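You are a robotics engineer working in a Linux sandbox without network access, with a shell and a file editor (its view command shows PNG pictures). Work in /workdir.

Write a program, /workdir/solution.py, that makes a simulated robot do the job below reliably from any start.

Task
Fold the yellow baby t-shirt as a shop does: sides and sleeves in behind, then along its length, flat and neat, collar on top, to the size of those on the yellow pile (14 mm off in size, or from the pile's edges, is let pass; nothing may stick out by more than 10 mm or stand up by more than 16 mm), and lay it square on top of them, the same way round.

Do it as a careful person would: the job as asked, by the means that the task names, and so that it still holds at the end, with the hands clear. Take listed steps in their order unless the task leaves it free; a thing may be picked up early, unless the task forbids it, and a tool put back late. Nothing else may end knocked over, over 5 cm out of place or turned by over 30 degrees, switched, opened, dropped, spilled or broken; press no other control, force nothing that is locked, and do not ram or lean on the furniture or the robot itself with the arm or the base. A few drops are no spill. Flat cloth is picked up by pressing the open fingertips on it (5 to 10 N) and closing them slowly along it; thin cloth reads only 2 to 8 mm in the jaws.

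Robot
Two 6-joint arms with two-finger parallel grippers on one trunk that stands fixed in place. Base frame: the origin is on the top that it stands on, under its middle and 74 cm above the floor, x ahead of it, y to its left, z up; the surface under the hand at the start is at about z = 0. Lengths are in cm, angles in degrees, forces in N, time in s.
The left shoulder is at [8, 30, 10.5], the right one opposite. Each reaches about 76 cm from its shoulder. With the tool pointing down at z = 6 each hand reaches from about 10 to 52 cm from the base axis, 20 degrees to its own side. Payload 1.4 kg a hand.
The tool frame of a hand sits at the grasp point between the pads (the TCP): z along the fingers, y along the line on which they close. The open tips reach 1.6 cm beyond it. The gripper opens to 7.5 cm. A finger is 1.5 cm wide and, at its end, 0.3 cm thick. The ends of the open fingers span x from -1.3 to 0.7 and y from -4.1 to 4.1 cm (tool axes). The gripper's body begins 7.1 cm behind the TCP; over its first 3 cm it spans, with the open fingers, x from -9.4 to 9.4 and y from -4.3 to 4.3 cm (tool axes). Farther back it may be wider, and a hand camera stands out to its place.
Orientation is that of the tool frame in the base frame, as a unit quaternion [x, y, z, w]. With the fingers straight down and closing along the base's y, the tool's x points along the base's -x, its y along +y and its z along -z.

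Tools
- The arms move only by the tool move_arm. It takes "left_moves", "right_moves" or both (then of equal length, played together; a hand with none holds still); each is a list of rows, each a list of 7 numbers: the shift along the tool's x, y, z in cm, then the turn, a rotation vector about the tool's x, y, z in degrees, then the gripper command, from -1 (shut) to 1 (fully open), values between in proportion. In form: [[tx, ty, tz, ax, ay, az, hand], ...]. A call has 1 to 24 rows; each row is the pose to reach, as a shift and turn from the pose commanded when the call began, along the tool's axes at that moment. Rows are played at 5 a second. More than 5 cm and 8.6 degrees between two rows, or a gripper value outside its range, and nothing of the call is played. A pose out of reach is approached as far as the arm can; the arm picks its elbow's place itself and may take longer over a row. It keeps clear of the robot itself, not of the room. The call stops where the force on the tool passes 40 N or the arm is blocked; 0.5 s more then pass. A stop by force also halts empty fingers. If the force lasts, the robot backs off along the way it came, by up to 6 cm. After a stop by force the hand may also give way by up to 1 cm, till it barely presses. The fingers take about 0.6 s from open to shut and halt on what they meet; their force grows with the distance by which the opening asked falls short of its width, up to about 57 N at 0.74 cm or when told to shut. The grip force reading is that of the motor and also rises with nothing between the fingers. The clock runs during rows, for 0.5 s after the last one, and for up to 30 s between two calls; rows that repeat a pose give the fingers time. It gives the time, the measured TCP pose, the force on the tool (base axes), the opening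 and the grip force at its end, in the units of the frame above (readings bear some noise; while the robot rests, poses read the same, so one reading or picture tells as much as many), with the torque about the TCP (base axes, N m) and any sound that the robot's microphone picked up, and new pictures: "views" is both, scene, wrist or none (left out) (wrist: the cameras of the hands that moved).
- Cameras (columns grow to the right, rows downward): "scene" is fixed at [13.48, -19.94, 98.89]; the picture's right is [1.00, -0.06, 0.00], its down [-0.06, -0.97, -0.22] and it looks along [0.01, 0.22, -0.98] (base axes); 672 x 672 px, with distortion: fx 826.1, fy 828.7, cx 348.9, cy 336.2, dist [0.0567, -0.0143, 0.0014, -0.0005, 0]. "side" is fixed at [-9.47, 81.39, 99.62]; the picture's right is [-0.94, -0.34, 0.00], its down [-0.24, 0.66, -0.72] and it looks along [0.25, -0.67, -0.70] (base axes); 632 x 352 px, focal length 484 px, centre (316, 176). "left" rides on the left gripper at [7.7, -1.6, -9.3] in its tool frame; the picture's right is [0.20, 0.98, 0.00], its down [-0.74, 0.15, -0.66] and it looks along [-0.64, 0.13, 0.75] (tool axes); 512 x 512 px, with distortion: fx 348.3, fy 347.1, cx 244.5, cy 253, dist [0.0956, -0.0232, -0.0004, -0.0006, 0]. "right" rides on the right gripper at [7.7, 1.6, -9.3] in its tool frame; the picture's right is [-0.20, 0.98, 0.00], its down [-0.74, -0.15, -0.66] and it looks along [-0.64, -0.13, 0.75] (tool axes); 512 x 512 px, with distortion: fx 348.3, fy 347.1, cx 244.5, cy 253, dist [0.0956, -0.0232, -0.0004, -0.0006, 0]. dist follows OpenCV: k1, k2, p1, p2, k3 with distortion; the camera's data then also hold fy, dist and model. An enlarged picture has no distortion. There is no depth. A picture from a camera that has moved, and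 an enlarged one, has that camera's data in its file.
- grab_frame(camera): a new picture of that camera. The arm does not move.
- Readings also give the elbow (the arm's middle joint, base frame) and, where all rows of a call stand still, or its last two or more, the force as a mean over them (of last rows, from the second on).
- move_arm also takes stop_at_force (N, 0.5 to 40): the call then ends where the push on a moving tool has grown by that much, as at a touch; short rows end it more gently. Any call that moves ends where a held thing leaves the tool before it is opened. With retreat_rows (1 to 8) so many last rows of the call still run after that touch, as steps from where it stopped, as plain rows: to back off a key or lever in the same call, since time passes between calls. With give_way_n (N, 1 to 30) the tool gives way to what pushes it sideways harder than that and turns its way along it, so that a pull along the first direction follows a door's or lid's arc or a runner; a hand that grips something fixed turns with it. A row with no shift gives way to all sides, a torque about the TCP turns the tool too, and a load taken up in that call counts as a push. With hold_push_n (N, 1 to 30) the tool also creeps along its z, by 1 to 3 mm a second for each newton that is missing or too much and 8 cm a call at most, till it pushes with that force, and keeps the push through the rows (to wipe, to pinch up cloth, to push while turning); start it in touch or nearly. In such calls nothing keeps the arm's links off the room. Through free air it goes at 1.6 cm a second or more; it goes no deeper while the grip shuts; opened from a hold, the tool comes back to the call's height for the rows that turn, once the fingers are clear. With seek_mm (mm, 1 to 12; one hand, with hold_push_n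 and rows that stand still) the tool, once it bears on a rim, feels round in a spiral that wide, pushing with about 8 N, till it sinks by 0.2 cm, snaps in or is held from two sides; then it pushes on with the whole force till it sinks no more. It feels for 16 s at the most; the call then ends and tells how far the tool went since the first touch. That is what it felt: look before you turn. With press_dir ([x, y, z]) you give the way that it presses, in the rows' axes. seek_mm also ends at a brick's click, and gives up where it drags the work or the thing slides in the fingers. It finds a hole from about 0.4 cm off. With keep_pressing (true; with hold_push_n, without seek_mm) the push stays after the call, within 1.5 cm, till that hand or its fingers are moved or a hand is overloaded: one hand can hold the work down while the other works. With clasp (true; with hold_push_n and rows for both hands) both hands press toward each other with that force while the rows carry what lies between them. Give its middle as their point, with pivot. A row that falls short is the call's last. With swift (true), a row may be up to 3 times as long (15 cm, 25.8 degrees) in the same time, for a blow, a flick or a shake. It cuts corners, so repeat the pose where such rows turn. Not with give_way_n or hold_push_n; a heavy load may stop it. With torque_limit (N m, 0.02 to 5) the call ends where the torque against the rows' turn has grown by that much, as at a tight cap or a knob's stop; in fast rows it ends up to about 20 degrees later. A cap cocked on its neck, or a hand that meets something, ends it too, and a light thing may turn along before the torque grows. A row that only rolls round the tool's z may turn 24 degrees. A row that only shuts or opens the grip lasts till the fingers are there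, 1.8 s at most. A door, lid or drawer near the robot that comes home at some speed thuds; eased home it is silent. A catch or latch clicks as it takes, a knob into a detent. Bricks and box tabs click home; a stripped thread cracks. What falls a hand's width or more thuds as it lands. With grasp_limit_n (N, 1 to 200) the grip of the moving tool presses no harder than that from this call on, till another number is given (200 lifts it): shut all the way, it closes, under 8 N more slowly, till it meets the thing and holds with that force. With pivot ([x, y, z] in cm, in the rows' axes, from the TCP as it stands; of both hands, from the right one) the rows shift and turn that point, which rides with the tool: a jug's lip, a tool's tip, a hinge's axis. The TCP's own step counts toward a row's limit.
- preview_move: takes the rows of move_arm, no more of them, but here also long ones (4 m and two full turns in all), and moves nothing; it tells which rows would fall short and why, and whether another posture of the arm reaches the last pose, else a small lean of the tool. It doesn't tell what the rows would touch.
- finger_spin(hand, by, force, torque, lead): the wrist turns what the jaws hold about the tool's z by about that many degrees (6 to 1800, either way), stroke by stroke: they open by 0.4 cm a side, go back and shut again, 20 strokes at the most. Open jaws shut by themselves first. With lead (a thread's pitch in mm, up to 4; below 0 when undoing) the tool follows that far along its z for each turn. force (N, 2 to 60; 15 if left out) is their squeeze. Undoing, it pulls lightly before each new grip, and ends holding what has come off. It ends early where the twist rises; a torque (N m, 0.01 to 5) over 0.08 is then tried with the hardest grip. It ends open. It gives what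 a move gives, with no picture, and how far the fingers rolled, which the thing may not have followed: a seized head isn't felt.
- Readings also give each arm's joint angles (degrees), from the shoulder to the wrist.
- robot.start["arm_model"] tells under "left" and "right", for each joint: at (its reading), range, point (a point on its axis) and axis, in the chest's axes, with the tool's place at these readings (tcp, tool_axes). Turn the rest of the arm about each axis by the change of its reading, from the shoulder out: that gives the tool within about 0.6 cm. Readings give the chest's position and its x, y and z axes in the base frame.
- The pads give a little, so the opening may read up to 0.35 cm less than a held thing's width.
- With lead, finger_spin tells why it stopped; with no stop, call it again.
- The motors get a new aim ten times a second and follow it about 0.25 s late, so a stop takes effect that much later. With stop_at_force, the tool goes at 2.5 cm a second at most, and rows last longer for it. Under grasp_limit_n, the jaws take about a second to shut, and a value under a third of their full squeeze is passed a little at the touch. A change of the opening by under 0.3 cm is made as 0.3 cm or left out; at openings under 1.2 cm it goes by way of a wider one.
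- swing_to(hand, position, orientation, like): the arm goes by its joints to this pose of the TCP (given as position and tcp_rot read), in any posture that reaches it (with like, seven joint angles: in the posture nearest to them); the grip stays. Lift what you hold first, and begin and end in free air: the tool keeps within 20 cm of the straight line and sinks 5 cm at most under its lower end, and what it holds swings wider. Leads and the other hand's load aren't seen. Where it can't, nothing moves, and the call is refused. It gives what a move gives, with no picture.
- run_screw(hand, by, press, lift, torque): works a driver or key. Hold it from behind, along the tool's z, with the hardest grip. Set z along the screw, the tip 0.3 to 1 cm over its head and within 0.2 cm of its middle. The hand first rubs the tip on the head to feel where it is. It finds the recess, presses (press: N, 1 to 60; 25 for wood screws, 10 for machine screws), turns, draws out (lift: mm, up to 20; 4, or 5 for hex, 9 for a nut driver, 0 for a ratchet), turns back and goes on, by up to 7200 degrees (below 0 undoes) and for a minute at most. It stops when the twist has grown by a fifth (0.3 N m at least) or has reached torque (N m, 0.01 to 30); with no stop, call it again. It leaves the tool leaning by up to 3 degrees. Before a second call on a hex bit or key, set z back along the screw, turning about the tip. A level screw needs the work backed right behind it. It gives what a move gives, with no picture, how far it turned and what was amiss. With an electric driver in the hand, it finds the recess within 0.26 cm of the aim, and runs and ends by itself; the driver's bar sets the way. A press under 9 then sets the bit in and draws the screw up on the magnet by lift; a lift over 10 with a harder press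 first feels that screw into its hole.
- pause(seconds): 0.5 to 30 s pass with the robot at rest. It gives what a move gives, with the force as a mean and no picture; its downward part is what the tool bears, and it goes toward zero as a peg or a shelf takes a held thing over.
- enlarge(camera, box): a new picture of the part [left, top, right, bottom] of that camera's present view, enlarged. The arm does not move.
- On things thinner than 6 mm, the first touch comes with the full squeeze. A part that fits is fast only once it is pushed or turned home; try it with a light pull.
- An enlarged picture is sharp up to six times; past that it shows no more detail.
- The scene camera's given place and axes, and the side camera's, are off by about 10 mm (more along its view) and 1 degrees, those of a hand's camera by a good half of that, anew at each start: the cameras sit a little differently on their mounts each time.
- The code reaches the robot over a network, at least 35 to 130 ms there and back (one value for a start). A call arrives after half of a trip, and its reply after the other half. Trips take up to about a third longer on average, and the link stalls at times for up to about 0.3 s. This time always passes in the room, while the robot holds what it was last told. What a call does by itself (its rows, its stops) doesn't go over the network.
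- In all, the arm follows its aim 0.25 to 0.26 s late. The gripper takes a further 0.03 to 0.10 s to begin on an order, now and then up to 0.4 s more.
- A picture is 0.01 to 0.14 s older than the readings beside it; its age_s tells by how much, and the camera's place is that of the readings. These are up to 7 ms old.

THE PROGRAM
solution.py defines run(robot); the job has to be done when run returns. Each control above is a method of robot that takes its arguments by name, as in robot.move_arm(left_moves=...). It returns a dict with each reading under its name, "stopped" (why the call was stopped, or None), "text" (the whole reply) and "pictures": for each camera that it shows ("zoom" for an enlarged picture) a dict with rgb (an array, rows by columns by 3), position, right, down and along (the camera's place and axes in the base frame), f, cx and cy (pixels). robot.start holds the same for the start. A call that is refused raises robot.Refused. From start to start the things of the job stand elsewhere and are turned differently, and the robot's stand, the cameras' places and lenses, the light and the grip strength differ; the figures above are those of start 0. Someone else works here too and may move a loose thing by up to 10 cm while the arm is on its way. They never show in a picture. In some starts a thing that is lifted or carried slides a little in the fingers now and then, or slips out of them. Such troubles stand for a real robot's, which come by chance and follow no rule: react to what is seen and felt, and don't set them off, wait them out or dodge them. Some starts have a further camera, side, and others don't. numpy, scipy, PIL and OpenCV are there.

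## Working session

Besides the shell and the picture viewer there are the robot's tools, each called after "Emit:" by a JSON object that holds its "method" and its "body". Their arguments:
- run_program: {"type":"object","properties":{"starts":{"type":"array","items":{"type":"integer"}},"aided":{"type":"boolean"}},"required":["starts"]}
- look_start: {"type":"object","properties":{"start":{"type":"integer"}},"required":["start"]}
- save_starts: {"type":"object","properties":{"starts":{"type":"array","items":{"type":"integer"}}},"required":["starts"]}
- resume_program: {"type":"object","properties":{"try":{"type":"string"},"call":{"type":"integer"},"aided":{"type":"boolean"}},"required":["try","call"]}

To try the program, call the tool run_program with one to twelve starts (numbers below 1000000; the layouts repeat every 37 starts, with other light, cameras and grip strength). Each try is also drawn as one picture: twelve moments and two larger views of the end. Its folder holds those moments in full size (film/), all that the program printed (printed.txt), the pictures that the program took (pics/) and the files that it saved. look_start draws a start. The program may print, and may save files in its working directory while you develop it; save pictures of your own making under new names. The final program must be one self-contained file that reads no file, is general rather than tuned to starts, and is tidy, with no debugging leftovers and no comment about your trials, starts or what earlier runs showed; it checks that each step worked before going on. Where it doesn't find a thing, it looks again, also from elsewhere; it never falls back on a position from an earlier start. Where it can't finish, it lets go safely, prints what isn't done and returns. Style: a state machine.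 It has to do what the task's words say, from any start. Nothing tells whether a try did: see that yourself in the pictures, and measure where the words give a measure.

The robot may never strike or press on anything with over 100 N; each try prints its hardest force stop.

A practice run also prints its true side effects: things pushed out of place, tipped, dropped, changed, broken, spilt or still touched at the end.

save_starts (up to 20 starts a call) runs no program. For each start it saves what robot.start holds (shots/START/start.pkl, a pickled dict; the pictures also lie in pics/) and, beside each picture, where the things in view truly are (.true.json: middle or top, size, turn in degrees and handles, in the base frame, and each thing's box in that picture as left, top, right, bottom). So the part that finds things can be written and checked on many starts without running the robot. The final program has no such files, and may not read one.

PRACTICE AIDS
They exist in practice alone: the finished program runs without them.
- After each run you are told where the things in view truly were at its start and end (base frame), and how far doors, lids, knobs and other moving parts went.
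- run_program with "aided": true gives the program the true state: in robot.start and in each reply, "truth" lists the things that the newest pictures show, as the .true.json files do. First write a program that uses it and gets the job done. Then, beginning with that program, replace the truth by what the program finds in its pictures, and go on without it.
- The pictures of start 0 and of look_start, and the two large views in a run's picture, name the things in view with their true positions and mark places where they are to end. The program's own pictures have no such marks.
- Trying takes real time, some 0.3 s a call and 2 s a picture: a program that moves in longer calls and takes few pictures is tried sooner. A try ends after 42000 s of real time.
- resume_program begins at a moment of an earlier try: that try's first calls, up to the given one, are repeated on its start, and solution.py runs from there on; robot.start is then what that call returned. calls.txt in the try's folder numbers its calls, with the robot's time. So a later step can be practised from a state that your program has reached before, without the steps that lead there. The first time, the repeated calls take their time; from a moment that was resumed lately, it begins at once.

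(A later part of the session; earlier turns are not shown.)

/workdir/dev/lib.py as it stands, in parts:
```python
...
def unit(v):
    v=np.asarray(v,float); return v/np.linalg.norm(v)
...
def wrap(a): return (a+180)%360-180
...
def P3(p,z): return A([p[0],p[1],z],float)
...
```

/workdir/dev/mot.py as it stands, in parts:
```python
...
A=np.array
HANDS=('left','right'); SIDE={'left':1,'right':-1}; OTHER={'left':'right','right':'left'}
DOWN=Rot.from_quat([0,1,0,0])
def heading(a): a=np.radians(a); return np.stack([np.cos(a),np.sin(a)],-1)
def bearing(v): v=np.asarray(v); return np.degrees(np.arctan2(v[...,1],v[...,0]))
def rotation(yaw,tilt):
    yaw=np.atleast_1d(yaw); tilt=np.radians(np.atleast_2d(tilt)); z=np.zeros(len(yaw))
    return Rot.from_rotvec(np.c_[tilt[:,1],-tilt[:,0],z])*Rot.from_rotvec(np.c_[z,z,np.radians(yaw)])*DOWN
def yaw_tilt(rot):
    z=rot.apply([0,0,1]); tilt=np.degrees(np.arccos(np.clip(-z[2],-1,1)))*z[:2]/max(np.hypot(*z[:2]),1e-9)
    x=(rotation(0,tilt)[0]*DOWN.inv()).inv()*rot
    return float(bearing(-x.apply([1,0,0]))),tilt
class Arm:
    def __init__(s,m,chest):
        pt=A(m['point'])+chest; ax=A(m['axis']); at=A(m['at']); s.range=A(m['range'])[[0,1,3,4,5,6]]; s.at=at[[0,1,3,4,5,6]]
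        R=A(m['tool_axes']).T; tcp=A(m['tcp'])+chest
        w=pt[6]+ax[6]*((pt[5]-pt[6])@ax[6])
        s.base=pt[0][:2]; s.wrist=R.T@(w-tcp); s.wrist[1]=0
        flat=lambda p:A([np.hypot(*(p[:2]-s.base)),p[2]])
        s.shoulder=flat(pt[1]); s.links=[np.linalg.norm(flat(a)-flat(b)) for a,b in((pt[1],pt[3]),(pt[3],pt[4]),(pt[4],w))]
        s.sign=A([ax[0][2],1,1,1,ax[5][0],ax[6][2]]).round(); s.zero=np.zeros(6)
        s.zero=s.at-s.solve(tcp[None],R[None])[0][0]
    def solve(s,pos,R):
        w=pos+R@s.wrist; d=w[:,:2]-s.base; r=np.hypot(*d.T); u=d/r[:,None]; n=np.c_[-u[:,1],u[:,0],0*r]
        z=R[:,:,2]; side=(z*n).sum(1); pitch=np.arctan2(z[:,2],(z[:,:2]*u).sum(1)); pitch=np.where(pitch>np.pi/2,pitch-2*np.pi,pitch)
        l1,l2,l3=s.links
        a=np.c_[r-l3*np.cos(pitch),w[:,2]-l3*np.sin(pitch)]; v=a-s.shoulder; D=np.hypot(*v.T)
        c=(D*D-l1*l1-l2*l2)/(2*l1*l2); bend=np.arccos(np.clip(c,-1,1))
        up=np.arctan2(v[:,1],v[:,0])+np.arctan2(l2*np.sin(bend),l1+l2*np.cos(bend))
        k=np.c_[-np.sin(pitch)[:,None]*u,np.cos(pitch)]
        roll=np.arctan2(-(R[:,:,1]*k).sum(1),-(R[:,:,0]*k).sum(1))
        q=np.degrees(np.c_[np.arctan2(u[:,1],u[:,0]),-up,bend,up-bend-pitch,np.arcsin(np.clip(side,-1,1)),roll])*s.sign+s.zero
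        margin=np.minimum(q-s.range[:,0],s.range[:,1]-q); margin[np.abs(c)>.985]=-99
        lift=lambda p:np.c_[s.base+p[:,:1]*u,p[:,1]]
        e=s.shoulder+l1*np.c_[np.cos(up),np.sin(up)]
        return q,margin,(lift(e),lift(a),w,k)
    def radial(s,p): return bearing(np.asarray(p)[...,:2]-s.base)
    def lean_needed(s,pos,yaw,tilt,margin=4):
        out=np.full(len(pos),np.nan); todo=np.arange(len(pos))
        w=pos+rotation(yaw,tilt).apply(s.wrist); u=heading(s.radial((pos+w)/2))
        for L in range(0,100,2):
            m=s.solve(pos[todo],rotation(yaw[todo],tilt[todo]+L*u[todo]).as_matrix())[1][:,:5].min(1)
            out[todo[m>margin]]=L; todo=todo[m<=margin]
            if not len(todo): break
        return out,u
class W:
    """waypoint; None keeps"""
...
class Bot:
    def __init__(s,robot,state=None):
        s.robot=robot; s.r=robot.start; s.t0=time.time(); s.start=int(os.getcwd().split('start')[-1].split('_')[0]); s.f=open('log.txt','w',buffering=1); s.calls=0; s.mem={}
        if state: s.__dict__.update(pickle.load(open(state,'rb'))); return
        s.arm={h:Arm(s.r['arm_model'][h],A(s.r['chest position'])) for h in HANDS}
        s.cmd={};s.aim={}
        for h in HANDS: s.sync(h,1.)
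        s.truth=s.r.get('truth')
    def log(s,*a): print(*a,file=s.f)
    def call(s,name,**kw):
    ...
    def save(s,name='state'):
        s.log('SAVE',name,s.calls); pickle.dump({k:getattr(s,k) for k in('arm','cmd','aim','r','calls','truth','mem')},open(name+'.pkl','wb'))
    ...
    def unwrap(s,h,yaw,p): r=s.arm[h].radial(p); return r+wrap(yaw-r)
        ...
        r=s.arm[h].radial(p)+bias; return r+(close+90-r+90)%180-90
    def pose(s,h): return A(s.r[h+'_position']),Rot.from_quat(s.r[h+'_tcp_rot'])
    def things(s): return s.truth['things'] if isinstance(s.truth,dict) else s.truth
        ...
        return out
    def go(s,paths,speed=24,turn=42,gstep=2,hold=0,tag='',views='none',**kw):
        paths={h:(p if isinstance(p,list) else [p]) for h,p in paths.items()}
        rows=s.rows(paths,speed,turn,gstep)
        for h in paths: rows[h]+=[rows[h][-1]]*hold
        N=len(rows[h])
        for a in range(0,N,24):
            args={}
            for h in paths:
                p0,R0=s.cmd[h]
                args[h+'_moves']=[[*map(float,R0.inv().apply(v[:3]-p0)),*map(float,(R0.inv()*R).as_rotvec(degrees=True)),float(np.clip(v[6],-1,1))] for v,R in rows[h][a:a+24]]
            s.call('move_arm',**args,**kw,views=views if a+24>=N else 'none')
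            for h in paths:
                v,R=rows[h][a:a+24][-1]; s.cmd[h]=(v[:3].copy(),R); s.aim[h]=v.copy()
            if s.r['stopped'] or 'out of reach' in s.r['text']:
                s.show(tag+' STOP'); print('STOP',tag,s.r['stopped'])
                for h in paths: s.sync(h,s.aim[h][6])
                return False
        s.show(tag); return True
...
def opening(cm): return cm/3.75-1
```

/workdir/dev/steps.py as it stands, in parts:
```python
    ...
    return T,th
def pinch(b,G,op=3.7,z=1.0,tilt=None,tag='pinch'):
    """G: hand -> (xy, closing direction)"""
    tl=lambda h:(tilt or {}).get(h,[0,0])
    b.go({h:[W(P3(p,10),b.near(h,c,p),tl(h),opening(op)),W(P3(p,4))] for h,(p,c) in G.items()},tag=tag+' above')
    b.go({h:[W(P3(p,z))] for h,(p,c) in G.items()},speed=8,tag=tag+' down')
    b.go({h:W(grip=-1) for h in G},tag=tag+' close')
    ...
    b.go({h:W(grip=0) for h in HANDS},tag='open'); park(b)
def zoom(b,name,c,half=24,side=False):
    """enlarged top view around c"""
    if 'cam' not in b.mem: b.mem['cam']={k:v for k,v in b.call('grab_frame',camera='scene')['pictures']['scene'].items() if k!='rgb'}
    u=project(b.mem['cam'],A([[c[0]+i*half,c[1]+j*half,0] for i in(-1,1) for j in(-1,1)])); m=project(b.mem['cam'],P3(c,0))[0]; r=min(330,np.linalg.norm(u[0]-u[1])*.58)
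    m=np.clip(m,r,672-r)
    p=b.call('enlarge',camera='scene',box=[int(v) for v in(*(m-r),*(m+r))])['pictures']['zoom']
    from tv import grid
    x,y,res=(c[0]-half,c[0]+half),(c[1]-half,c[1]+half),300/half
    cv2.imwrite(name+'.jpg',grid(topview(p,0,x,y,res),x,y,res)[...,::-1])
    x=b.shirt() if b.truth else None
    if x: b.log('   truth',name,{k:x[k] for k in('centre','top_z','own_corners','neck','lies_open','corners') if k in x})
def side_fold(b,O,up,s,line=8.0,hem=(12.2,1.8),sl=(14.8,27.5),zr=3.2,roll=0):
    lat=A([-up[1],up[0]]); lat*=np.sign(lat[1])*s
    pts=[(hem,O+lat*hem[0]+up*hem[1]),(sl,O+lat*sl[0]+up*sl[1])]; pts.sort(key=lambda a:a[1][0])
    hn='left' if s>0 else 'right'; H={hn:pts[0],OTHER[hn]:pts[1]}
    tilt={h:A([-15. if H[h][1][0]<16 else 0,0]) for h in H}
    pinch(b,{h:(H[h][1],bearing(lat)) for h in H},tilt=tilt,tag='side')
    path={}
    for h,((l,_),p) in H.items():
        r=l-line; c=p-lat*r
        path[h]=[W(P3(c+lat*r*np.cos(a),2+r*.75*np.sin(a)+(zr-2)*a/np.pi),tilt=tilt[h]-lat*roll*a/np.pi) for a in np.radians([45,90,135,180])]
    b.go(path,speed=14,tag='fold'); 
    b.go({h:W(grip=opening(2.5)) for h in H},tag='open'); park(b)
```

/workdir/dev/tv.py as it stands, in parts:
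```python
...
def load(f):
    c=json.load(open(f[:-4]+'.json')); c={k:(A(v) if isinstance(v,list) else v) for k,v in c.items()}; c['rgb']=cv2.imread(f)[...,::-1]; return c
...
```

```bash
cd /workdir; python3 - <<'E'
s=open('dev/mot.py').read()
# tip as reference point, clearance model, planner
s=s.replace("s.wrist=R.T@(w-tcp); s.wrist[1]=0","s.wrist=R.T@(w-tcp)-TIP; s.wrist[1]=0; s.side=np.sign(s.base[1]); tcp=tcp+R@TIP")
s=s.replace("DOWN=Rot.from_quat([0,1,0,0])","""DOWN=Rot.from_quat([0,1,0,0])
TIP=A([0,0,1.6])
HAND_BALLS=A([[-.5,3,-4.6,2.5],[-.5,-3,-4.6,2.5],[-7,3.5,-9,2.5],[-7,-3.5,-9,2.5],[-2.5,0,-10,4],[8.7,-1.8,-12.4,1.6],[-4.6,0,-17,4.2]])
RADII=np.r_[HAND_BALLS[:,3],4,5.2,3.8,3.8,7]
BODY=[((.8,0,0),(-.3,0,5.7),5.4),((-.3,0,5.7),(-9,0,39),3.2),((6,30,0),(6,30,11.8),6.5),((5.5,23.6,3.5),(5.5,36.4,3.5),5.4)]
def body_gap(C):
    C=C[...,:9,:].copy(); C[...,1]=np.abs(C[...,1]); out=99
    for a,b,r in BODY:
        d=np.subtract(b,a); t=np.clip((C-a)@d/(d@d),0,1)
        out=np.minimum(out,(np.linalg.norm(C-a-t[...,None]*d,axis=-1)-r-RADII[:9]).min(-1))
    return out
def arm_gap(C,D):
    return (np.linalg.norm(C[...,:,None,:]-D[...,None,:,:],axis=-1)-RADII[:,None]-RADII).min((-1,-2))""")
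s=s.replace("    def radial(s,p):","""    def balls(s,pos,R):
        q,m,(e,a,w,k)=s.solve(pos,R)
        H=pos[:,None]+np.einsum('nij,sj->nsi',R,HAND_BALLS[:,:3]*[1,s.side,1])
        return np.concatenate([H,np.stack([w+6*k,a,.7*a+.3*e,.4*a+.6*e,e],1)],1),m.min(1)
    def radial(s,p):""")
s=s.replace("margin[np.abs(c)>.985]=-99","margin[(np.abs(c)>.985)|(r<6)]=-99")
s=s.replace("def pose(s,h): return A(s.r[h+'_position']),Rot.from_quat(s.r[h+'_tcp_rot'])","def pose(s,h): R=Rot.from_quat(s.r[h+'_tcp_rot']); return A(s.r[h+'_position'])+R.apply(TIP),R")
s=s.replace("R0.inv().apply(v[:3]-p0)","R0.inv().apply(v[:3]-R.apply(TIP)-p0)+TIP")
s=s.replace("        if state: s.__dict__.update(pickle.load(open(state,'rb'))); return","""        if state:
            s.__dict__.update(pickle.load(open(state,'rb')))
            if not hasattr(s.arm['left'],'side'):
                for h,a in s.arm.items():
                    a.side=SIDE[h]; a.wrist=a.wrist-TIP; s.cmd[h]=(s.cmd[h][0]+s.cmd[h][1].apply(TIP),s.cmd[h][1]); s.aim[h][:3]=s.cmd[h][0]
            return""")
s=s.replace("    def go(s,","""    def choose(s,tracks,close,slack=0,prefer=None):
        \"\"\"yaw and tilt for each hand with which its whole track is clear\"\"\"
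        opts={}
        for h,T in tracks.items():
            T=A(T,float); K=len(T); arm=s.arm[h]
            c=A([(close[h]+90+f+d,p,d) for f in(0,180) for d in range(-slack,slack+1,15) for p in range(-40,41,10)],float)
            yaw=s.unwrap(h,c[:,0],T[0]); tilt=heading(yaw)*c[:,1:2]
            P=np.tile(T,(len(c),1)); Y=np.repeat(yaw,K); L=np.repeat(tilt,K,0)
            lean,u=arm.lean_needed(P,Y,L); bad=np.isnan(lean); lean[bad]=0
            C,m=arm.balls(P,rotation(Y,L+lean[:,None]*u).as_matrix())
            gap=np.where(bad|(m<2)|(np.abs(Y-arm.radial(P))>150),-20,body_gap(C)).reshape(-1,K).min(1)
            low=(lean.reshape(-1,K)*(T[:,2]<1)).max(1)
            cost=(c[:,1]/20)**2+(c[:,2]/20)**2+(low/5)**2+(wrap(yaw-arm.radial(T[0]))/150)**2+8*np.maximum(0,1.5-gap)
            if prefer: cost+=prefer(h,yaw,tilt)
            keep=np.argsort(cost)[:30]
            opts[h]=(yaw[keep],tilt[keep],cost[keep],C.reshape(len(c),K,-1,3)[keep],gap[keep])
        if len(opts)==1: s.log('choose',h,yaw[keep[0]].round(),tilt[keep[0]].round(),gap[keep[0]].round(1)); return {h:(opts[h][0][0],opts[h][1][0])}
        a,b=opts['left'],opts['right']; gap=arm_gap(a[3][:,None],b[3][None]).min(-1)
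        i,j=np.unravel_index(np.argmin(a[2][:,None]+b[2]+8*np.maximum(0,2-gap)),gap.shape)
        s.cost=a[2][i]+b[2][j]+8*max(0,2-gap[i,j])
        s.log('choose',a[0][i].round(),a[1][i].round(),b[0][j].round(),b[1][j].round(),'gaps',a[4][i].round(1),b[4][j].round(1),gap[i,j].round(1),'cost',s.cost.round(1))
        return {'left':(a[0][i],a[1][i]),'right':(b[0][j],b[1][j])}
    def go(s,""")
open('dev/mot.py','w').write(s)
s=open('dev/steps.py').read()
s=s[:s.index('def pinch')]+'''def pinch(b,T,close,op=3.7,z=-.6,slack=0,tag='pinch',floor=0,prefer=None):
    """T: hand -> track (first point is the grasp)"""
    O=b.choose({h:[P3(t[0],9+floor),P3(t[0],floor)]+list(t[1:]) for h,t in T.items()},close,slack,prefer)
    ok=b.go({h:[W(b.aim[h][:3]*.6+.4*P3(t[0],10+floor),(O[h][0]+b.aim[h][3])/2,O[h][1],opening(op)),W(P3(t[0],8+floor),O[h][0]),W(P3(t[0],2.5+floor))] for h,t in T.items()},tag=tag+' above')
    ok=ok and b.go({h:[W(P3(t[0],z+floor))] for h,t in T.items()},speed=8,tag=tag+' down')
    if not ok: raise SystemExit('blocked')
    b.go({h:W(grip=-1) for h in T},tag=tag+' close')
    return O
def park(b,up=7,hands=HANDS):
    b.go({h:[W(by=[0,0,up]),W([26,SIDE[h]*40,14],SIDE[h]*10,[0,0])] for h in hands},tag='park')
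'''+s[s.index('def zoom'):s.index('def side_fold')]+'''
def side_fold(b,O,up,s,line=8.0,hem=(12.2,1.8),sl=(14.8,27.5),zr=1.6,op=2.5):
    lat=A([-up[1],up[0]]); lat*=np.sign(lat[1])*s
    T=[]
    for l,u in(hem,sl):
        r=l-line; c=O+lat*line+up*u
        T.append([P3(c+lat*r*np.cos(a),.4+r*.75*np.sin(a)+(zr-.4)*a/np.pi) for a in np.radians([0,45,90,135,180])])
    close={h:bearing(lat) for h in HANDS}; best=[]
    for k in(0,1):
        t={'left':T[k],'right':T[1-k]}; b.choose(t,close,15); best.append((b.cost,k,t))
    t=min(best)[2]
    pinch(b,t,close,slack=15,tag='side')
    b.go({h:[W(p) for p in t[h][1:]] for h in t},speed=14,tag='fold')
    b.go({h:W(grip=opening(op)) for h in t},tag='open'); park(b)
'''
open('dev/steps.py','w').write(s)
E
cat > tmp/k.py <<'E'
import sys;sys.path.insert(0,'dev')
from steps import *
os.makedirs('tmp/start13',exist_ok=True);os.chdir('tmp/start13')
class R: start=None
b=Bot(R,'/workdir/runs/006_start13/s2.pkl'); b.f=sys.stdout
for O,up in(((9.2,1.3),(1,0)),((45,5),(-1,0)),((26,-17),(0,1))):
  O,up=A(O),A(up);lat=A([-up[1],up[0]])
  for s in(1,-1):
    T=[[P3(O+s*lat*l+up*u,0) for l in(l0,16-l0)] for l0,u in((12.2,1.8),(14.8,27.5))]
    for k in(0,1): b.choose({'left':T[k],'right':T[1-k]},{h:bearing(lat) for h in HANDS},15)
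  T=[[P3(O+s*lat*6.5+up*u,z) for u,z in((32,0),(17,12),(2,1))] for s in(1,-1)]
  print('final')
  for k in(0,1): 
    for c in (up,lat): b.choose({'left':T[k],'right':T[1-k]},{h:bearing(c) for h in HANDS},15)
E
time python3 tmp/k.py
cat > solution.py <<'E'
import sys; sys.path.insert(0,'/workdir/dev')
from steps import *
def run(robot):
    b=Bot(robot,'/workdir/runs/006_start13/s2.pkl')
    O=A([9.2,1.3]); up=unit([32.8,0.4])
    side_fold(b,O,up,-1); zoom(b,'a',O+up*17); b.save('s3')
    side_fold(b,O,up,1); zoom(b,'b',O+up*17); b.save('s4')
E
```

```text
choose -15.0 [ 0. -0.] -15.0 [19. -5.] gaps 2.1 12.9 2.5 cost 5.1
choose 0.0 [0. 0.] 0.0 [0. 0.] gaps 18.9 1.5 2.4 cost 0.7
choose 0.0 [-10.  -0.] -0.0 [ 0. -0.] gaps 3.2 20.0 2.1 cost 0.6
choose -0.0 [10. -0.] 0.0 [-10.  -0.] gaps 15.9 2.0 2.3 cost 2.3
final
choose -105.0 [ -8. -29.] 75.0 [ 5. 19.] gaps 1.7 1.9 1.9 cost 5.2
choose -15.0 [19. -5.] -0.0 [-10.   0.] gaps 2.9 3.2 2.5 cost 2.0
choose -105.0 [-0. -0.] 90.0 [ 0. 10.] gaps 1.7 3.3 -5.0 cost 58.2
choose 0.0 [10.  0.] 0.0 [20.  0.] gaps 2.3 3.3 -4.5 cost 53.3
choose 0.0 [20.  0.] 0.0 [10.  0.] gaps 22.7 3.3 3.5 cost 1.5
choose -180.0 [-0. -0.] -0.0 [10. -0.] gaps 3.4 26.3 2.7 cost 0.8
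choose 15.0 [-10.  -3.] 15.0 [19.  5.] gaps 27.3 0.4 1.7 cost 13.9
choose 0.0 [10.  0.] 15.0 [29.  8.] gaps 2.2 18.4 3.8 cost 3.8
final
choose -105.0 [ 3. 10.] 105.0 [-5. 19.] gaps 1.9 4.6 -4.5 cost 54.7
choose 15.0 [-29.  -8.] 0.0 [10.  0.] gaps 6.8 3.8 -3.5 cost 48.0
choose -105.0 [ -5. -19.] 90.0 [ 0. 30.] gaps 2.3 2.5 2.2 cost 3.9
choose 0.0 [20.  0.] 0.0 [-10.  -0.] gaps 3.2 3.6 2.4 cost 1.7
choose -90.0 [ -0. -20.] 90.0 [ 0. 20.] gaps 2.2 3.3 -4.4 cost 53.5
choose -105.0 [ -5. -19.] 90.0 [  0. -10.] gaps 1.6 2.4 2.3 cost 1.9
choose -105.0 [ -8. -29.] 75.0 [0. 0.] gaps 15.4 13.7 -2.7 cost 48.8
choose -90.0 [ 0. -0.] 90.0 [-0. 10.] gaps 14.1 14.3 4.9 cost 0.6
final
choose -180.0 [10.  0.] -15.0 [10. -3.] gaps 0.7 11.6 2.0 cost 9.1
choose -90.0 [  0. -20.] 105.0 [-8. 29.] gaps 3.9 17.5 2.0 cost 4.0
choose 15.0 [10.  3.] 180.0 [10. -0.] gaps 11.6 0.7 2.0 cost 8.1
choose -105.0 [ -8. -29.] 90.0 [ 0. 20.] gaps 17.4 3.9 2.0 cost 4.1
real	0m1.315s
user	0m1.378s
sys	0m0.116s
```

```bash
cd /workdir && ls && cat solution.py && cat dev/mot.py
```

```text
dev
pics
runs
shots
solution.py
start0
tmp
import sys; sys.path.insert(0,'/workdir/dev')
from steps import *
def run(robot):
    b=Bot(robot,'/workdir/runs/006_start13/s2.pkl')
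    O=A([9.2,1.3]); up=unit([32.8,0.4])
    side_fold(b,O,up,-1); zoom(b,'a',O+up*17); b.save('s3')
    side_fold(b,O,up,1); zoom(b,'b',O+up*17); b.save('s4')
import numpy as np, cv2, time, pickle, os
from scipy.spatial.transform import Rotation as Rot
from scipy.ndimage import maximum_filter1d, uniform_filter1d
from lib import project, topview, rigid2, wrap, P3, unit
A=np.array
HANDS=('left','right'); SIDE={'left':1,'right':-1}; OTHER={'left':'right','right':'left'}
DOWN=Rot.from_quat([0,1,0,0])
TIP=A([0,0,1.6])
HAND_BALLS=A([[-.5,3,-4.6,2.5],[-.5,-3,-4.6,2.5],[-7,3.5,-9,2.5],[-7,-3.5,-9,2.5],[-2.5,0,-10,4],[8.7,-1.8,-12.4,1.6],[-4.6,0,-17,4.2]])
RADII=np.r_[HAND_BALLS[:,3],4,5.2,3.8,3.8,7]
BODY=[((.8,0,0),(-.3,0,5.7),5.4),((-.3,0,5.7),(-9,0,39),3.2),((6,30,0),(6,30,11.8),6.5),((5.5,23.6,3.5),(5.5,36.4,3.5),5.4)]
def body_gap(C):
    C=C[...,:9,:].copy(); C[...,1]=np.abs(C[...,1]); out=99
    for a,b,r in BODY:
        d=np.subtract(b,a); t=np.clip((C-a)@d/(d@d),0,1)
        out=np.minimum(out,(np.linalg.norm(C-a-t[...,None]*d,axis=-1)-r-RADII[:9]).min(-1))
    return out
def arm_gap(C,D):
    return (np.linalg.norm(C[...,:,None,:]-D[...,None,:,:],axis=-1)-RADII[:,None]-RADII).min((-1,-2))
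def heading(a): a=np.radians(a); return np.stack([np.cos(a),np.sin(a)],-1)
def bearing(v): v=np.asarray(v); return np.degrees(np.arctan2(v[...,1],v[...,0]))
def rotation(yaw,tilt):
    yaw=np.atleast_1d(yaw); tilt=np.radians(np.atleast_2d(tilt)); z=np.zeros(len(yaw))
    return Rot.from_rotvec(np.c_[tilt[:,1],-tilt[:,0],z])*Rot.from_rotvec(np.c_[z,z,np.radians(yaw)])*DOWN
def yaw_tilt(rot):
    z=rot.apply([0,0,1]); tilt=np.degrees(np.arccos(np.clip(-z[2],-1,1)))*z[:2]/max(np.hypot(*z[:2]),1e-9)
    x=(rotation(0,tilt)[0]*DOWN.inv()).inv()*rot
    return float(bearing(-x.apply([1,0,0]))),tilt
class Arm:
    def __init__(s,m,chest):
        pt=A(m['point'])+chest; ax=A(m['axis']); at=A(m['at']); s.range=A(m['range'])[[0,1,3,4,5,6]]; s.at=at[[0,1,3,4,5,6]]
        R=A(m['tool_axes']).T; tcp=A(m['tcp'])+chest
        w=pt[6]+ax[6]*((pt[5]-pt[6])@ax[6])
        s.base=pt[0][:2]; s.wrist=R.T@(w-tcp)-TIP; s.wrist[1]=0; s.side=np.sign(s.base[1]); tcp=tcp+R@TIP
        flat=lambda p:A([np.hypot(*(p[:2]-s.base)),p[2]])
        s.shoulder=flat(pt[1]); s.links=[np.linalg.norm(flat(a)-flat(b)) for a,b in((pt[1],pt[3]),(pt[3],pt[4]),(pt[4],w))]
        s.sign=A([ax[0][2],1,1,1,ax[5][0],ax[6][2]]).round(); s.zero=np.zeros(6)
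        s.zero=s.at-s.solve(tcp[None],R[None])[0][0]
    def solve(s,pos,R):
        w=pos+R@s.wrist; d=w[:,:2]-s.base; r=np.hypot(*d.T); u=d/r[:,None]; n=np.c_[-u[:,1],u[:,0],0*r]
        z=R[:,:,2]; side=(z*n).sum(1); pitch=np.arctan2(z[:,2],(z[:,:2]*u).sum(1)); pitch=np.where(pitch>np.pi/2,pitch-2*np.pi,pitch)
        l1,l2,l3=s.links
        a=np.c_[r-l3*np.cos(pitch),w[:,2]-l3*np.sin(pitch)]; v=a-s.shoulder; D=np.hypot(*v.T)
        c=(D*D-l1*l1-l2*l2)/(2*l1*l2); bend=np.arccos(np.clip(c,-1,1))
        up=np.arctan2(v[:,1],v[:,0])+np.arctan2(l2*np.sin(bend),l1+l2*np.cos(bend))
        k=np.c_[-np.sin(pitch)[:,None]*u,np.cos(pitch)]
        roll=np.arctan2(-(R[:,:,1]*k).sum(1),-(R[:,:,0]*k).sum(1))
        q=np.degrees(np.c_[np.arctan2(u[:,1],u[:,0]),-up,bend,up-bend-pitch,np.arcsin(np.clip(side,-1,1)),roll])*s.sign+s.zero
        margin=np.minimum(q-s.range[:,0],s.range[:,1]-q); margin[(np.abs(c)>.985)|(r<6)]=-99
        lift=lambda p:np.c_[s.base+p[:,:1]*u,p[:,1]]
        e=s.shoulder+l1*np.c_[np.cos(up),np.sin(up)]
        return q,margin,(lift(e),lift(a),w,k)
    def balls(s,pos,R):
        q,m,(e,a,w,k)=s.solve(pos,R)
        H=pos[:,None]+np.einsum('nij,sj->nsi',R,HAND_BALLS[:,:3]*[1,s.side,1])
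        return np.concatenate([H,np.stack([w+6*k,a,.7*a+.3*e,.4*a+.6*e,e],1)],1),m.min(1)
    def radial(s,p): return bearing(np.asarray(p)[...,:2]-s.base)
    def lean_needed(s,pos,yaw,tilt,margin=4):
        out=np.full(len(pos),np.nan); todo=np.arange(len(pos))
        w=pos+rotation(yaw,tilt).apply(s.wrist); u=heading(s.radial((pos+w)/2))
        for L in range(0,100,2):
            m=s.solve(pos[todo],rotation(yaw[todo],tilt[todo]+L*u[todo]).as_matrix())[1][:,:5].min(1)
            out[todo[m>margin]]=L; todo=todo[m<=margin]
            if not len(todo): break
        return out,u
class W:
    """waypoint; None keeps"""
    def __init__(s,pos=None,yaw=None,tilt=None,grip=None,by=None): s.pos,s.yaw,s.tilt,s.grip,s.by=pos,yaw,tilt,grip,by
class Bot:
    def __init__(s,robot,state=None):
        s.robot=robot; s.r=robot.start; s.t0=time.time(); s.start=int(os.getcwd().split('start')[-1].split('_')[0]); s.f=open('log.txt','w',buffering=1); s.calls=0; s.mem={}
        if state:
            s.__dict__.update(pickle.load(open(state,'rb')))
            if not hasattr(s.arm['left'],'side'):
                for h,a in s.arm.items():
                    a.side=SIDE[h]; a.wrist=a.wrist-TIP; s.cmd[h]=(s.cmd[h][0]+s.cmd[h][1].apply(TIP),s.cmd[h][1]); s.aim[h][:3]=s.cmd[h][0]
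            return
        s.arm={h:Arm(s.r['arm_model'][h],A(s.r['chest position'])) for h in HANDS}
        s.cmd={};s.aim={}
        for h in HANDS: s.sync(h,1.)
        s.truth=s.r.get('truth')
    def log(s,*a): print(*a,file=s.f)
    def call(s,name,**kw):
        r=getattr(s.robot,name)(**kw); s.calls+=1
        if 'left_position' in r: s.r=r
        if r.get('truth'): s.truth=r['truth']
        return r
    def save(s,name='state'):
        s.log('SAVE',name,s.calls); pickle.dump({k:getattr(s,k) for k in('arm','cmd','aim','r','calls','truth','mem')},open(name+'.pkl','wb'))
    def sync(s,h,grip):
        s.cmd[h]=s.pose(h); y,t=yaw_tilt(s.cmd[h][1]); s.aim[h]=np.r_[s.cmd[h][0],s.unwrap(h,y,s.cmd[h][0]),t,grip]
    def unwrap(s,h,yaw,p): r=s.arm[h].radial(p); return r+wrap(yaw-r)
    def near(s,h,close,p,bias=0):
        r=s.arm[h].radial(p)+bias; return r+(close+90-r+90)%180-90
    def pose(s,h): R=Rot.from_quat(s.r[h+'_tcp_rot']); return A(s.r[h+'_position'])+R.apply(TIP),R
    def things(s): return s.truth['things'] if isinstance(s.truth,dict) else s.truth
    def shirt(s): return next((x for x in s.things() if x['name'].startswith('yellow')),None)
    def show(s,tag=''):
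        o=f"{tag} #{s.calls} t={s.r['time_s']} w={time.time()-s.t0:.0f}"
        for h in HANDS:
            p,R=s.pose(h); o+=f" | {h[0]} {np.round(p,1)} d={np.round(p-s.cmd[h][0],1)} o={s.r[h+'_opening']}"
        s.log(o, s.r['stopped'] or '')
        for l in s.r['text'].split('\n'):
            if 'reach' in l or 'left the' in l or 'sound' in l: s.log('   !!',l); print('!!',tag,l[:5],l[l.find('('):][:90])
    def rows(s,paths,speed,turn,gstep):
        cur={h:s.aim[h] for h in paths}; S={h:[cur[h][None]] for h in paths}
        for i in range(max(map(len,paths.values()))):
            nxt={}
            for h,p in paths.items():
                v=cur[h].copy()
                if i<len(p):
                    w=p[i]
                    if w.pos is not None: v[:3]=w.pos
                    if w.by is not None: v[:3]+=w.by
                    if w.yaw is not None: v[3]=s.unwrap(h,w.yaw,v[:3])
                    if w.tilt is not None: v[4:6]=w.tilt
                    if w.grip is not None: v[6]=w.grip
                nxt[h]=v
            n=int(max(max(np.linalg.norm((nxt[h]-cur[h])[:3])/.5,np.linalg.norm((nxt[h]-cur[h])[3:6]),abs((nxt[h]-cur[h])[6])*8,1) for h in paths))+1
            for h in paths: S[h].append(np.linspace(cur[h],nxt[h],n+1)[1:])
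            cur=nxt
        ends=np.cumsum([len(x) for x in S[h]])-1
        S={h:np.vstack(S[h]) for h in paths}; R={}; cost=0
        for h,v in S.items():
            L,u=s.arm[h].lean_needed(v[:,:3],v[:,3],v[:,4:6])
            if np.isnan(L).any(): s.log('UNREACHABLE',h,v[np.isnan(L)][0].round(1)); L=np.nan_to_num(L,nan=np.nanmax(np.r_[L,0]))
            L=np.maximum(L,uniform_filter1d(L,7,mode='nearest'))
            r=rotation(v[:,3],v[:,4:6]+L[:,None]*u)
            off=(s.cmd[h][1]*r[0].inv()).as_rotvec()
            R[h]=Rot.from_rotvec(np.clip(1-np.arange(len(v))/min(12,len(v)-1),0,1)[:,None]*off)*r
            cost=np.maximum.reduce([cost+0*L[1:],np.linalg.norm(np.diff(v[:,:3],axis=0),axis=1)/(speed/5),np.degrees((R[h][1:]*R[h][:-1].inv()).magnitude())/(turn/5),np.abs(np.diff(v[:,6]))/gstep])
        T=np.r_[0,np.cumsum(cost+1e-6)]; at=np.concatenate([np.linspace(T[a],T[b],int(np.ceil(T[b]-T[a]-1e-3))+1 if T[b]-T[a]>1e-3 else 2)[1:] for a,b in zip(ends[:-1],ends[1:])])
        f=np.interp(at,T,np.arange(len(T))); i=np.minimum(f.astype(int),len(T)-2); f=(f-i)[:,None]
        out={}
        for h,v in S.items():
            V=v[i]*(1-f)+v[i+1]*f; Q=Rot.from_rotvec((R[h][i+1]*R[h][i].inv()).as_rotvec()*f)*R[h][i]
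            out[h]=[(V[k],Q[k]) for k in range(len(V))]
        return out
    def choose(s,tracks,close,slack=0,prefer=None):
        """yaw and tilt for each hand with which its whole track is clear"""
        opts={}
        for h,T in tracks.items():
            T=A(T,float); K=len(T); arm=s.arm[h]
            c=A([(close[h]+90+f+d,p,d) for f in(0,180) for d in range(-slack,slack+1,15) for p in range(-40,41,10)],float)
            yaw=s.unwrap(h,c[:,0],T[0]); tilt=heading(yaw)*c[:,1:2]
            P=np.tile(T,(len(c),1)); Y=np.repeat(yaw,K); L=np.repeat(tilt,K,0)
            lean,u=arm.lean_needed(P,Y,L); bad=np.isnan(lean); lean[bad]=0
            C,m=arm.balls(P,rotation(Y,L+lean[:,None]*u).as_matrix())
            gap=np.where(bad|(m<2)|(np.abs(Y-arm.radial(P))>150),-20,body_gap(C)).reshape(-1,K).min(1)
            low=(lean.reshape(-1,K)*(T[:,2]<1)).max(1)
            cost=(c[:,1]/20)**2+(c[:,2]/20)**2+(low/5)**2+(wrap(yaw-arm.radial(T[0]))/150)**2+8*np.maximum(0,1.5-gap)
            if prefer: cost+=prefer(h,yaw,tilt)
            keep=np.argsort(cost)[:30]
            opts[h]=(yaw[keep],tilt[keep],cost[keep],C.reshape(len(c),K,-1,3)[keep],gap[keep])
        if len(opts)==1: s.log('choose',h,yaw[keep[0]].round(),tilt[keep[0]].round(),gap[keep[0]].round(1)); return {h:(opts[h][0][0],opts[h][1][0])}
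        a,b=opts['left'],opts['right']; gap=arm_gap(a[3][:,None],b[3][None]).min(-1)
        i,j=np.unravel_index(np.argmin(a[2][:,None]+b[2]+8*np.maximum(0,2-gap)),gap.shape)
        s.cost=a[2][i]+b[2][j]+8*max(0,2-gap[i,j])
        s.log('choose',a[0][i].round(),a[1][i].round(),b[0][j].round(),b[1][j].round(),'gaps',a[4][i].round(1),b[4][j].round(1),gap[i,j].round(1),'cost',s.cost.round(1))
        return {'left':(a[0][i],a[1][i]),'right':(b[0][j],b[1][j])}
    def go(s,paths,speed=24,turn=42,gstep=2,hold=0,tag='',views='none',**kw):
        paths={h:(p if isinstance(p,list) else [p]) for h,p in paths.items()}
        rows=s.rows(paths,speed,turn,gstep)
        for h in paths: rows[h]+=[rows[h][-1]]*hold
        N=len(rows[h])
        for a in range(0,N,24):
            args={}
            for h in paths:
                p0,R0=s.cmd[h]
                args[h+'_moves']=[[*map(float,R0.inv().apply(v[:3]-R.apply(TIP)-p0)+TIP),*map(float,(R0.inv()*R).as_rotvec(degrees=True)),float(np.clip(v[6],-1,1))] for v,R in rows[h][a:a+24]]
            s.call('move_arm',**args,**kw,views=views if a+24>=N else 'none')
            for h in paths:
                v,R=rows[h][a:a+24][-1]; s.cmd[h]=(v[:3].copy(),R); s.aim[h]=v.copy()
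            if s.r['stopped'] or 'out of reach' in s.r['text']:
                s.show(tag+' STOP'); print('STOP',tag,s.r['stopped'])
                for h in paths: s.sync(h,s.aim[h][6])
                return False
        s.show(tag); return True
    def snap(s,name,cams=('scene',)):
        ims=[]
        for c in cams:
            try: r=s.call('grab_frame',camera=c)
            except s.robot.Refused: continue
            p=r['pictures'][c]
            im=topview(p,x=(0,56),y=(-35,35),res=10) if c=='scene' else p['rgb']
            ims.append(cv2.resize(im,(im.shape[1]*560//im.shape[0],560)))
            x=s.shirt() if s.truth else None
            if x and c=='scene': s.log('   truth',name,{k:x[k] for k in('centre','top_z','own_corners','neck','lies_open') if k in x})
        cv2.imwrite(name+'.jpg',np.hstack(ims)[...,::-1])
def opening(cm): return cm/3.75-1
```

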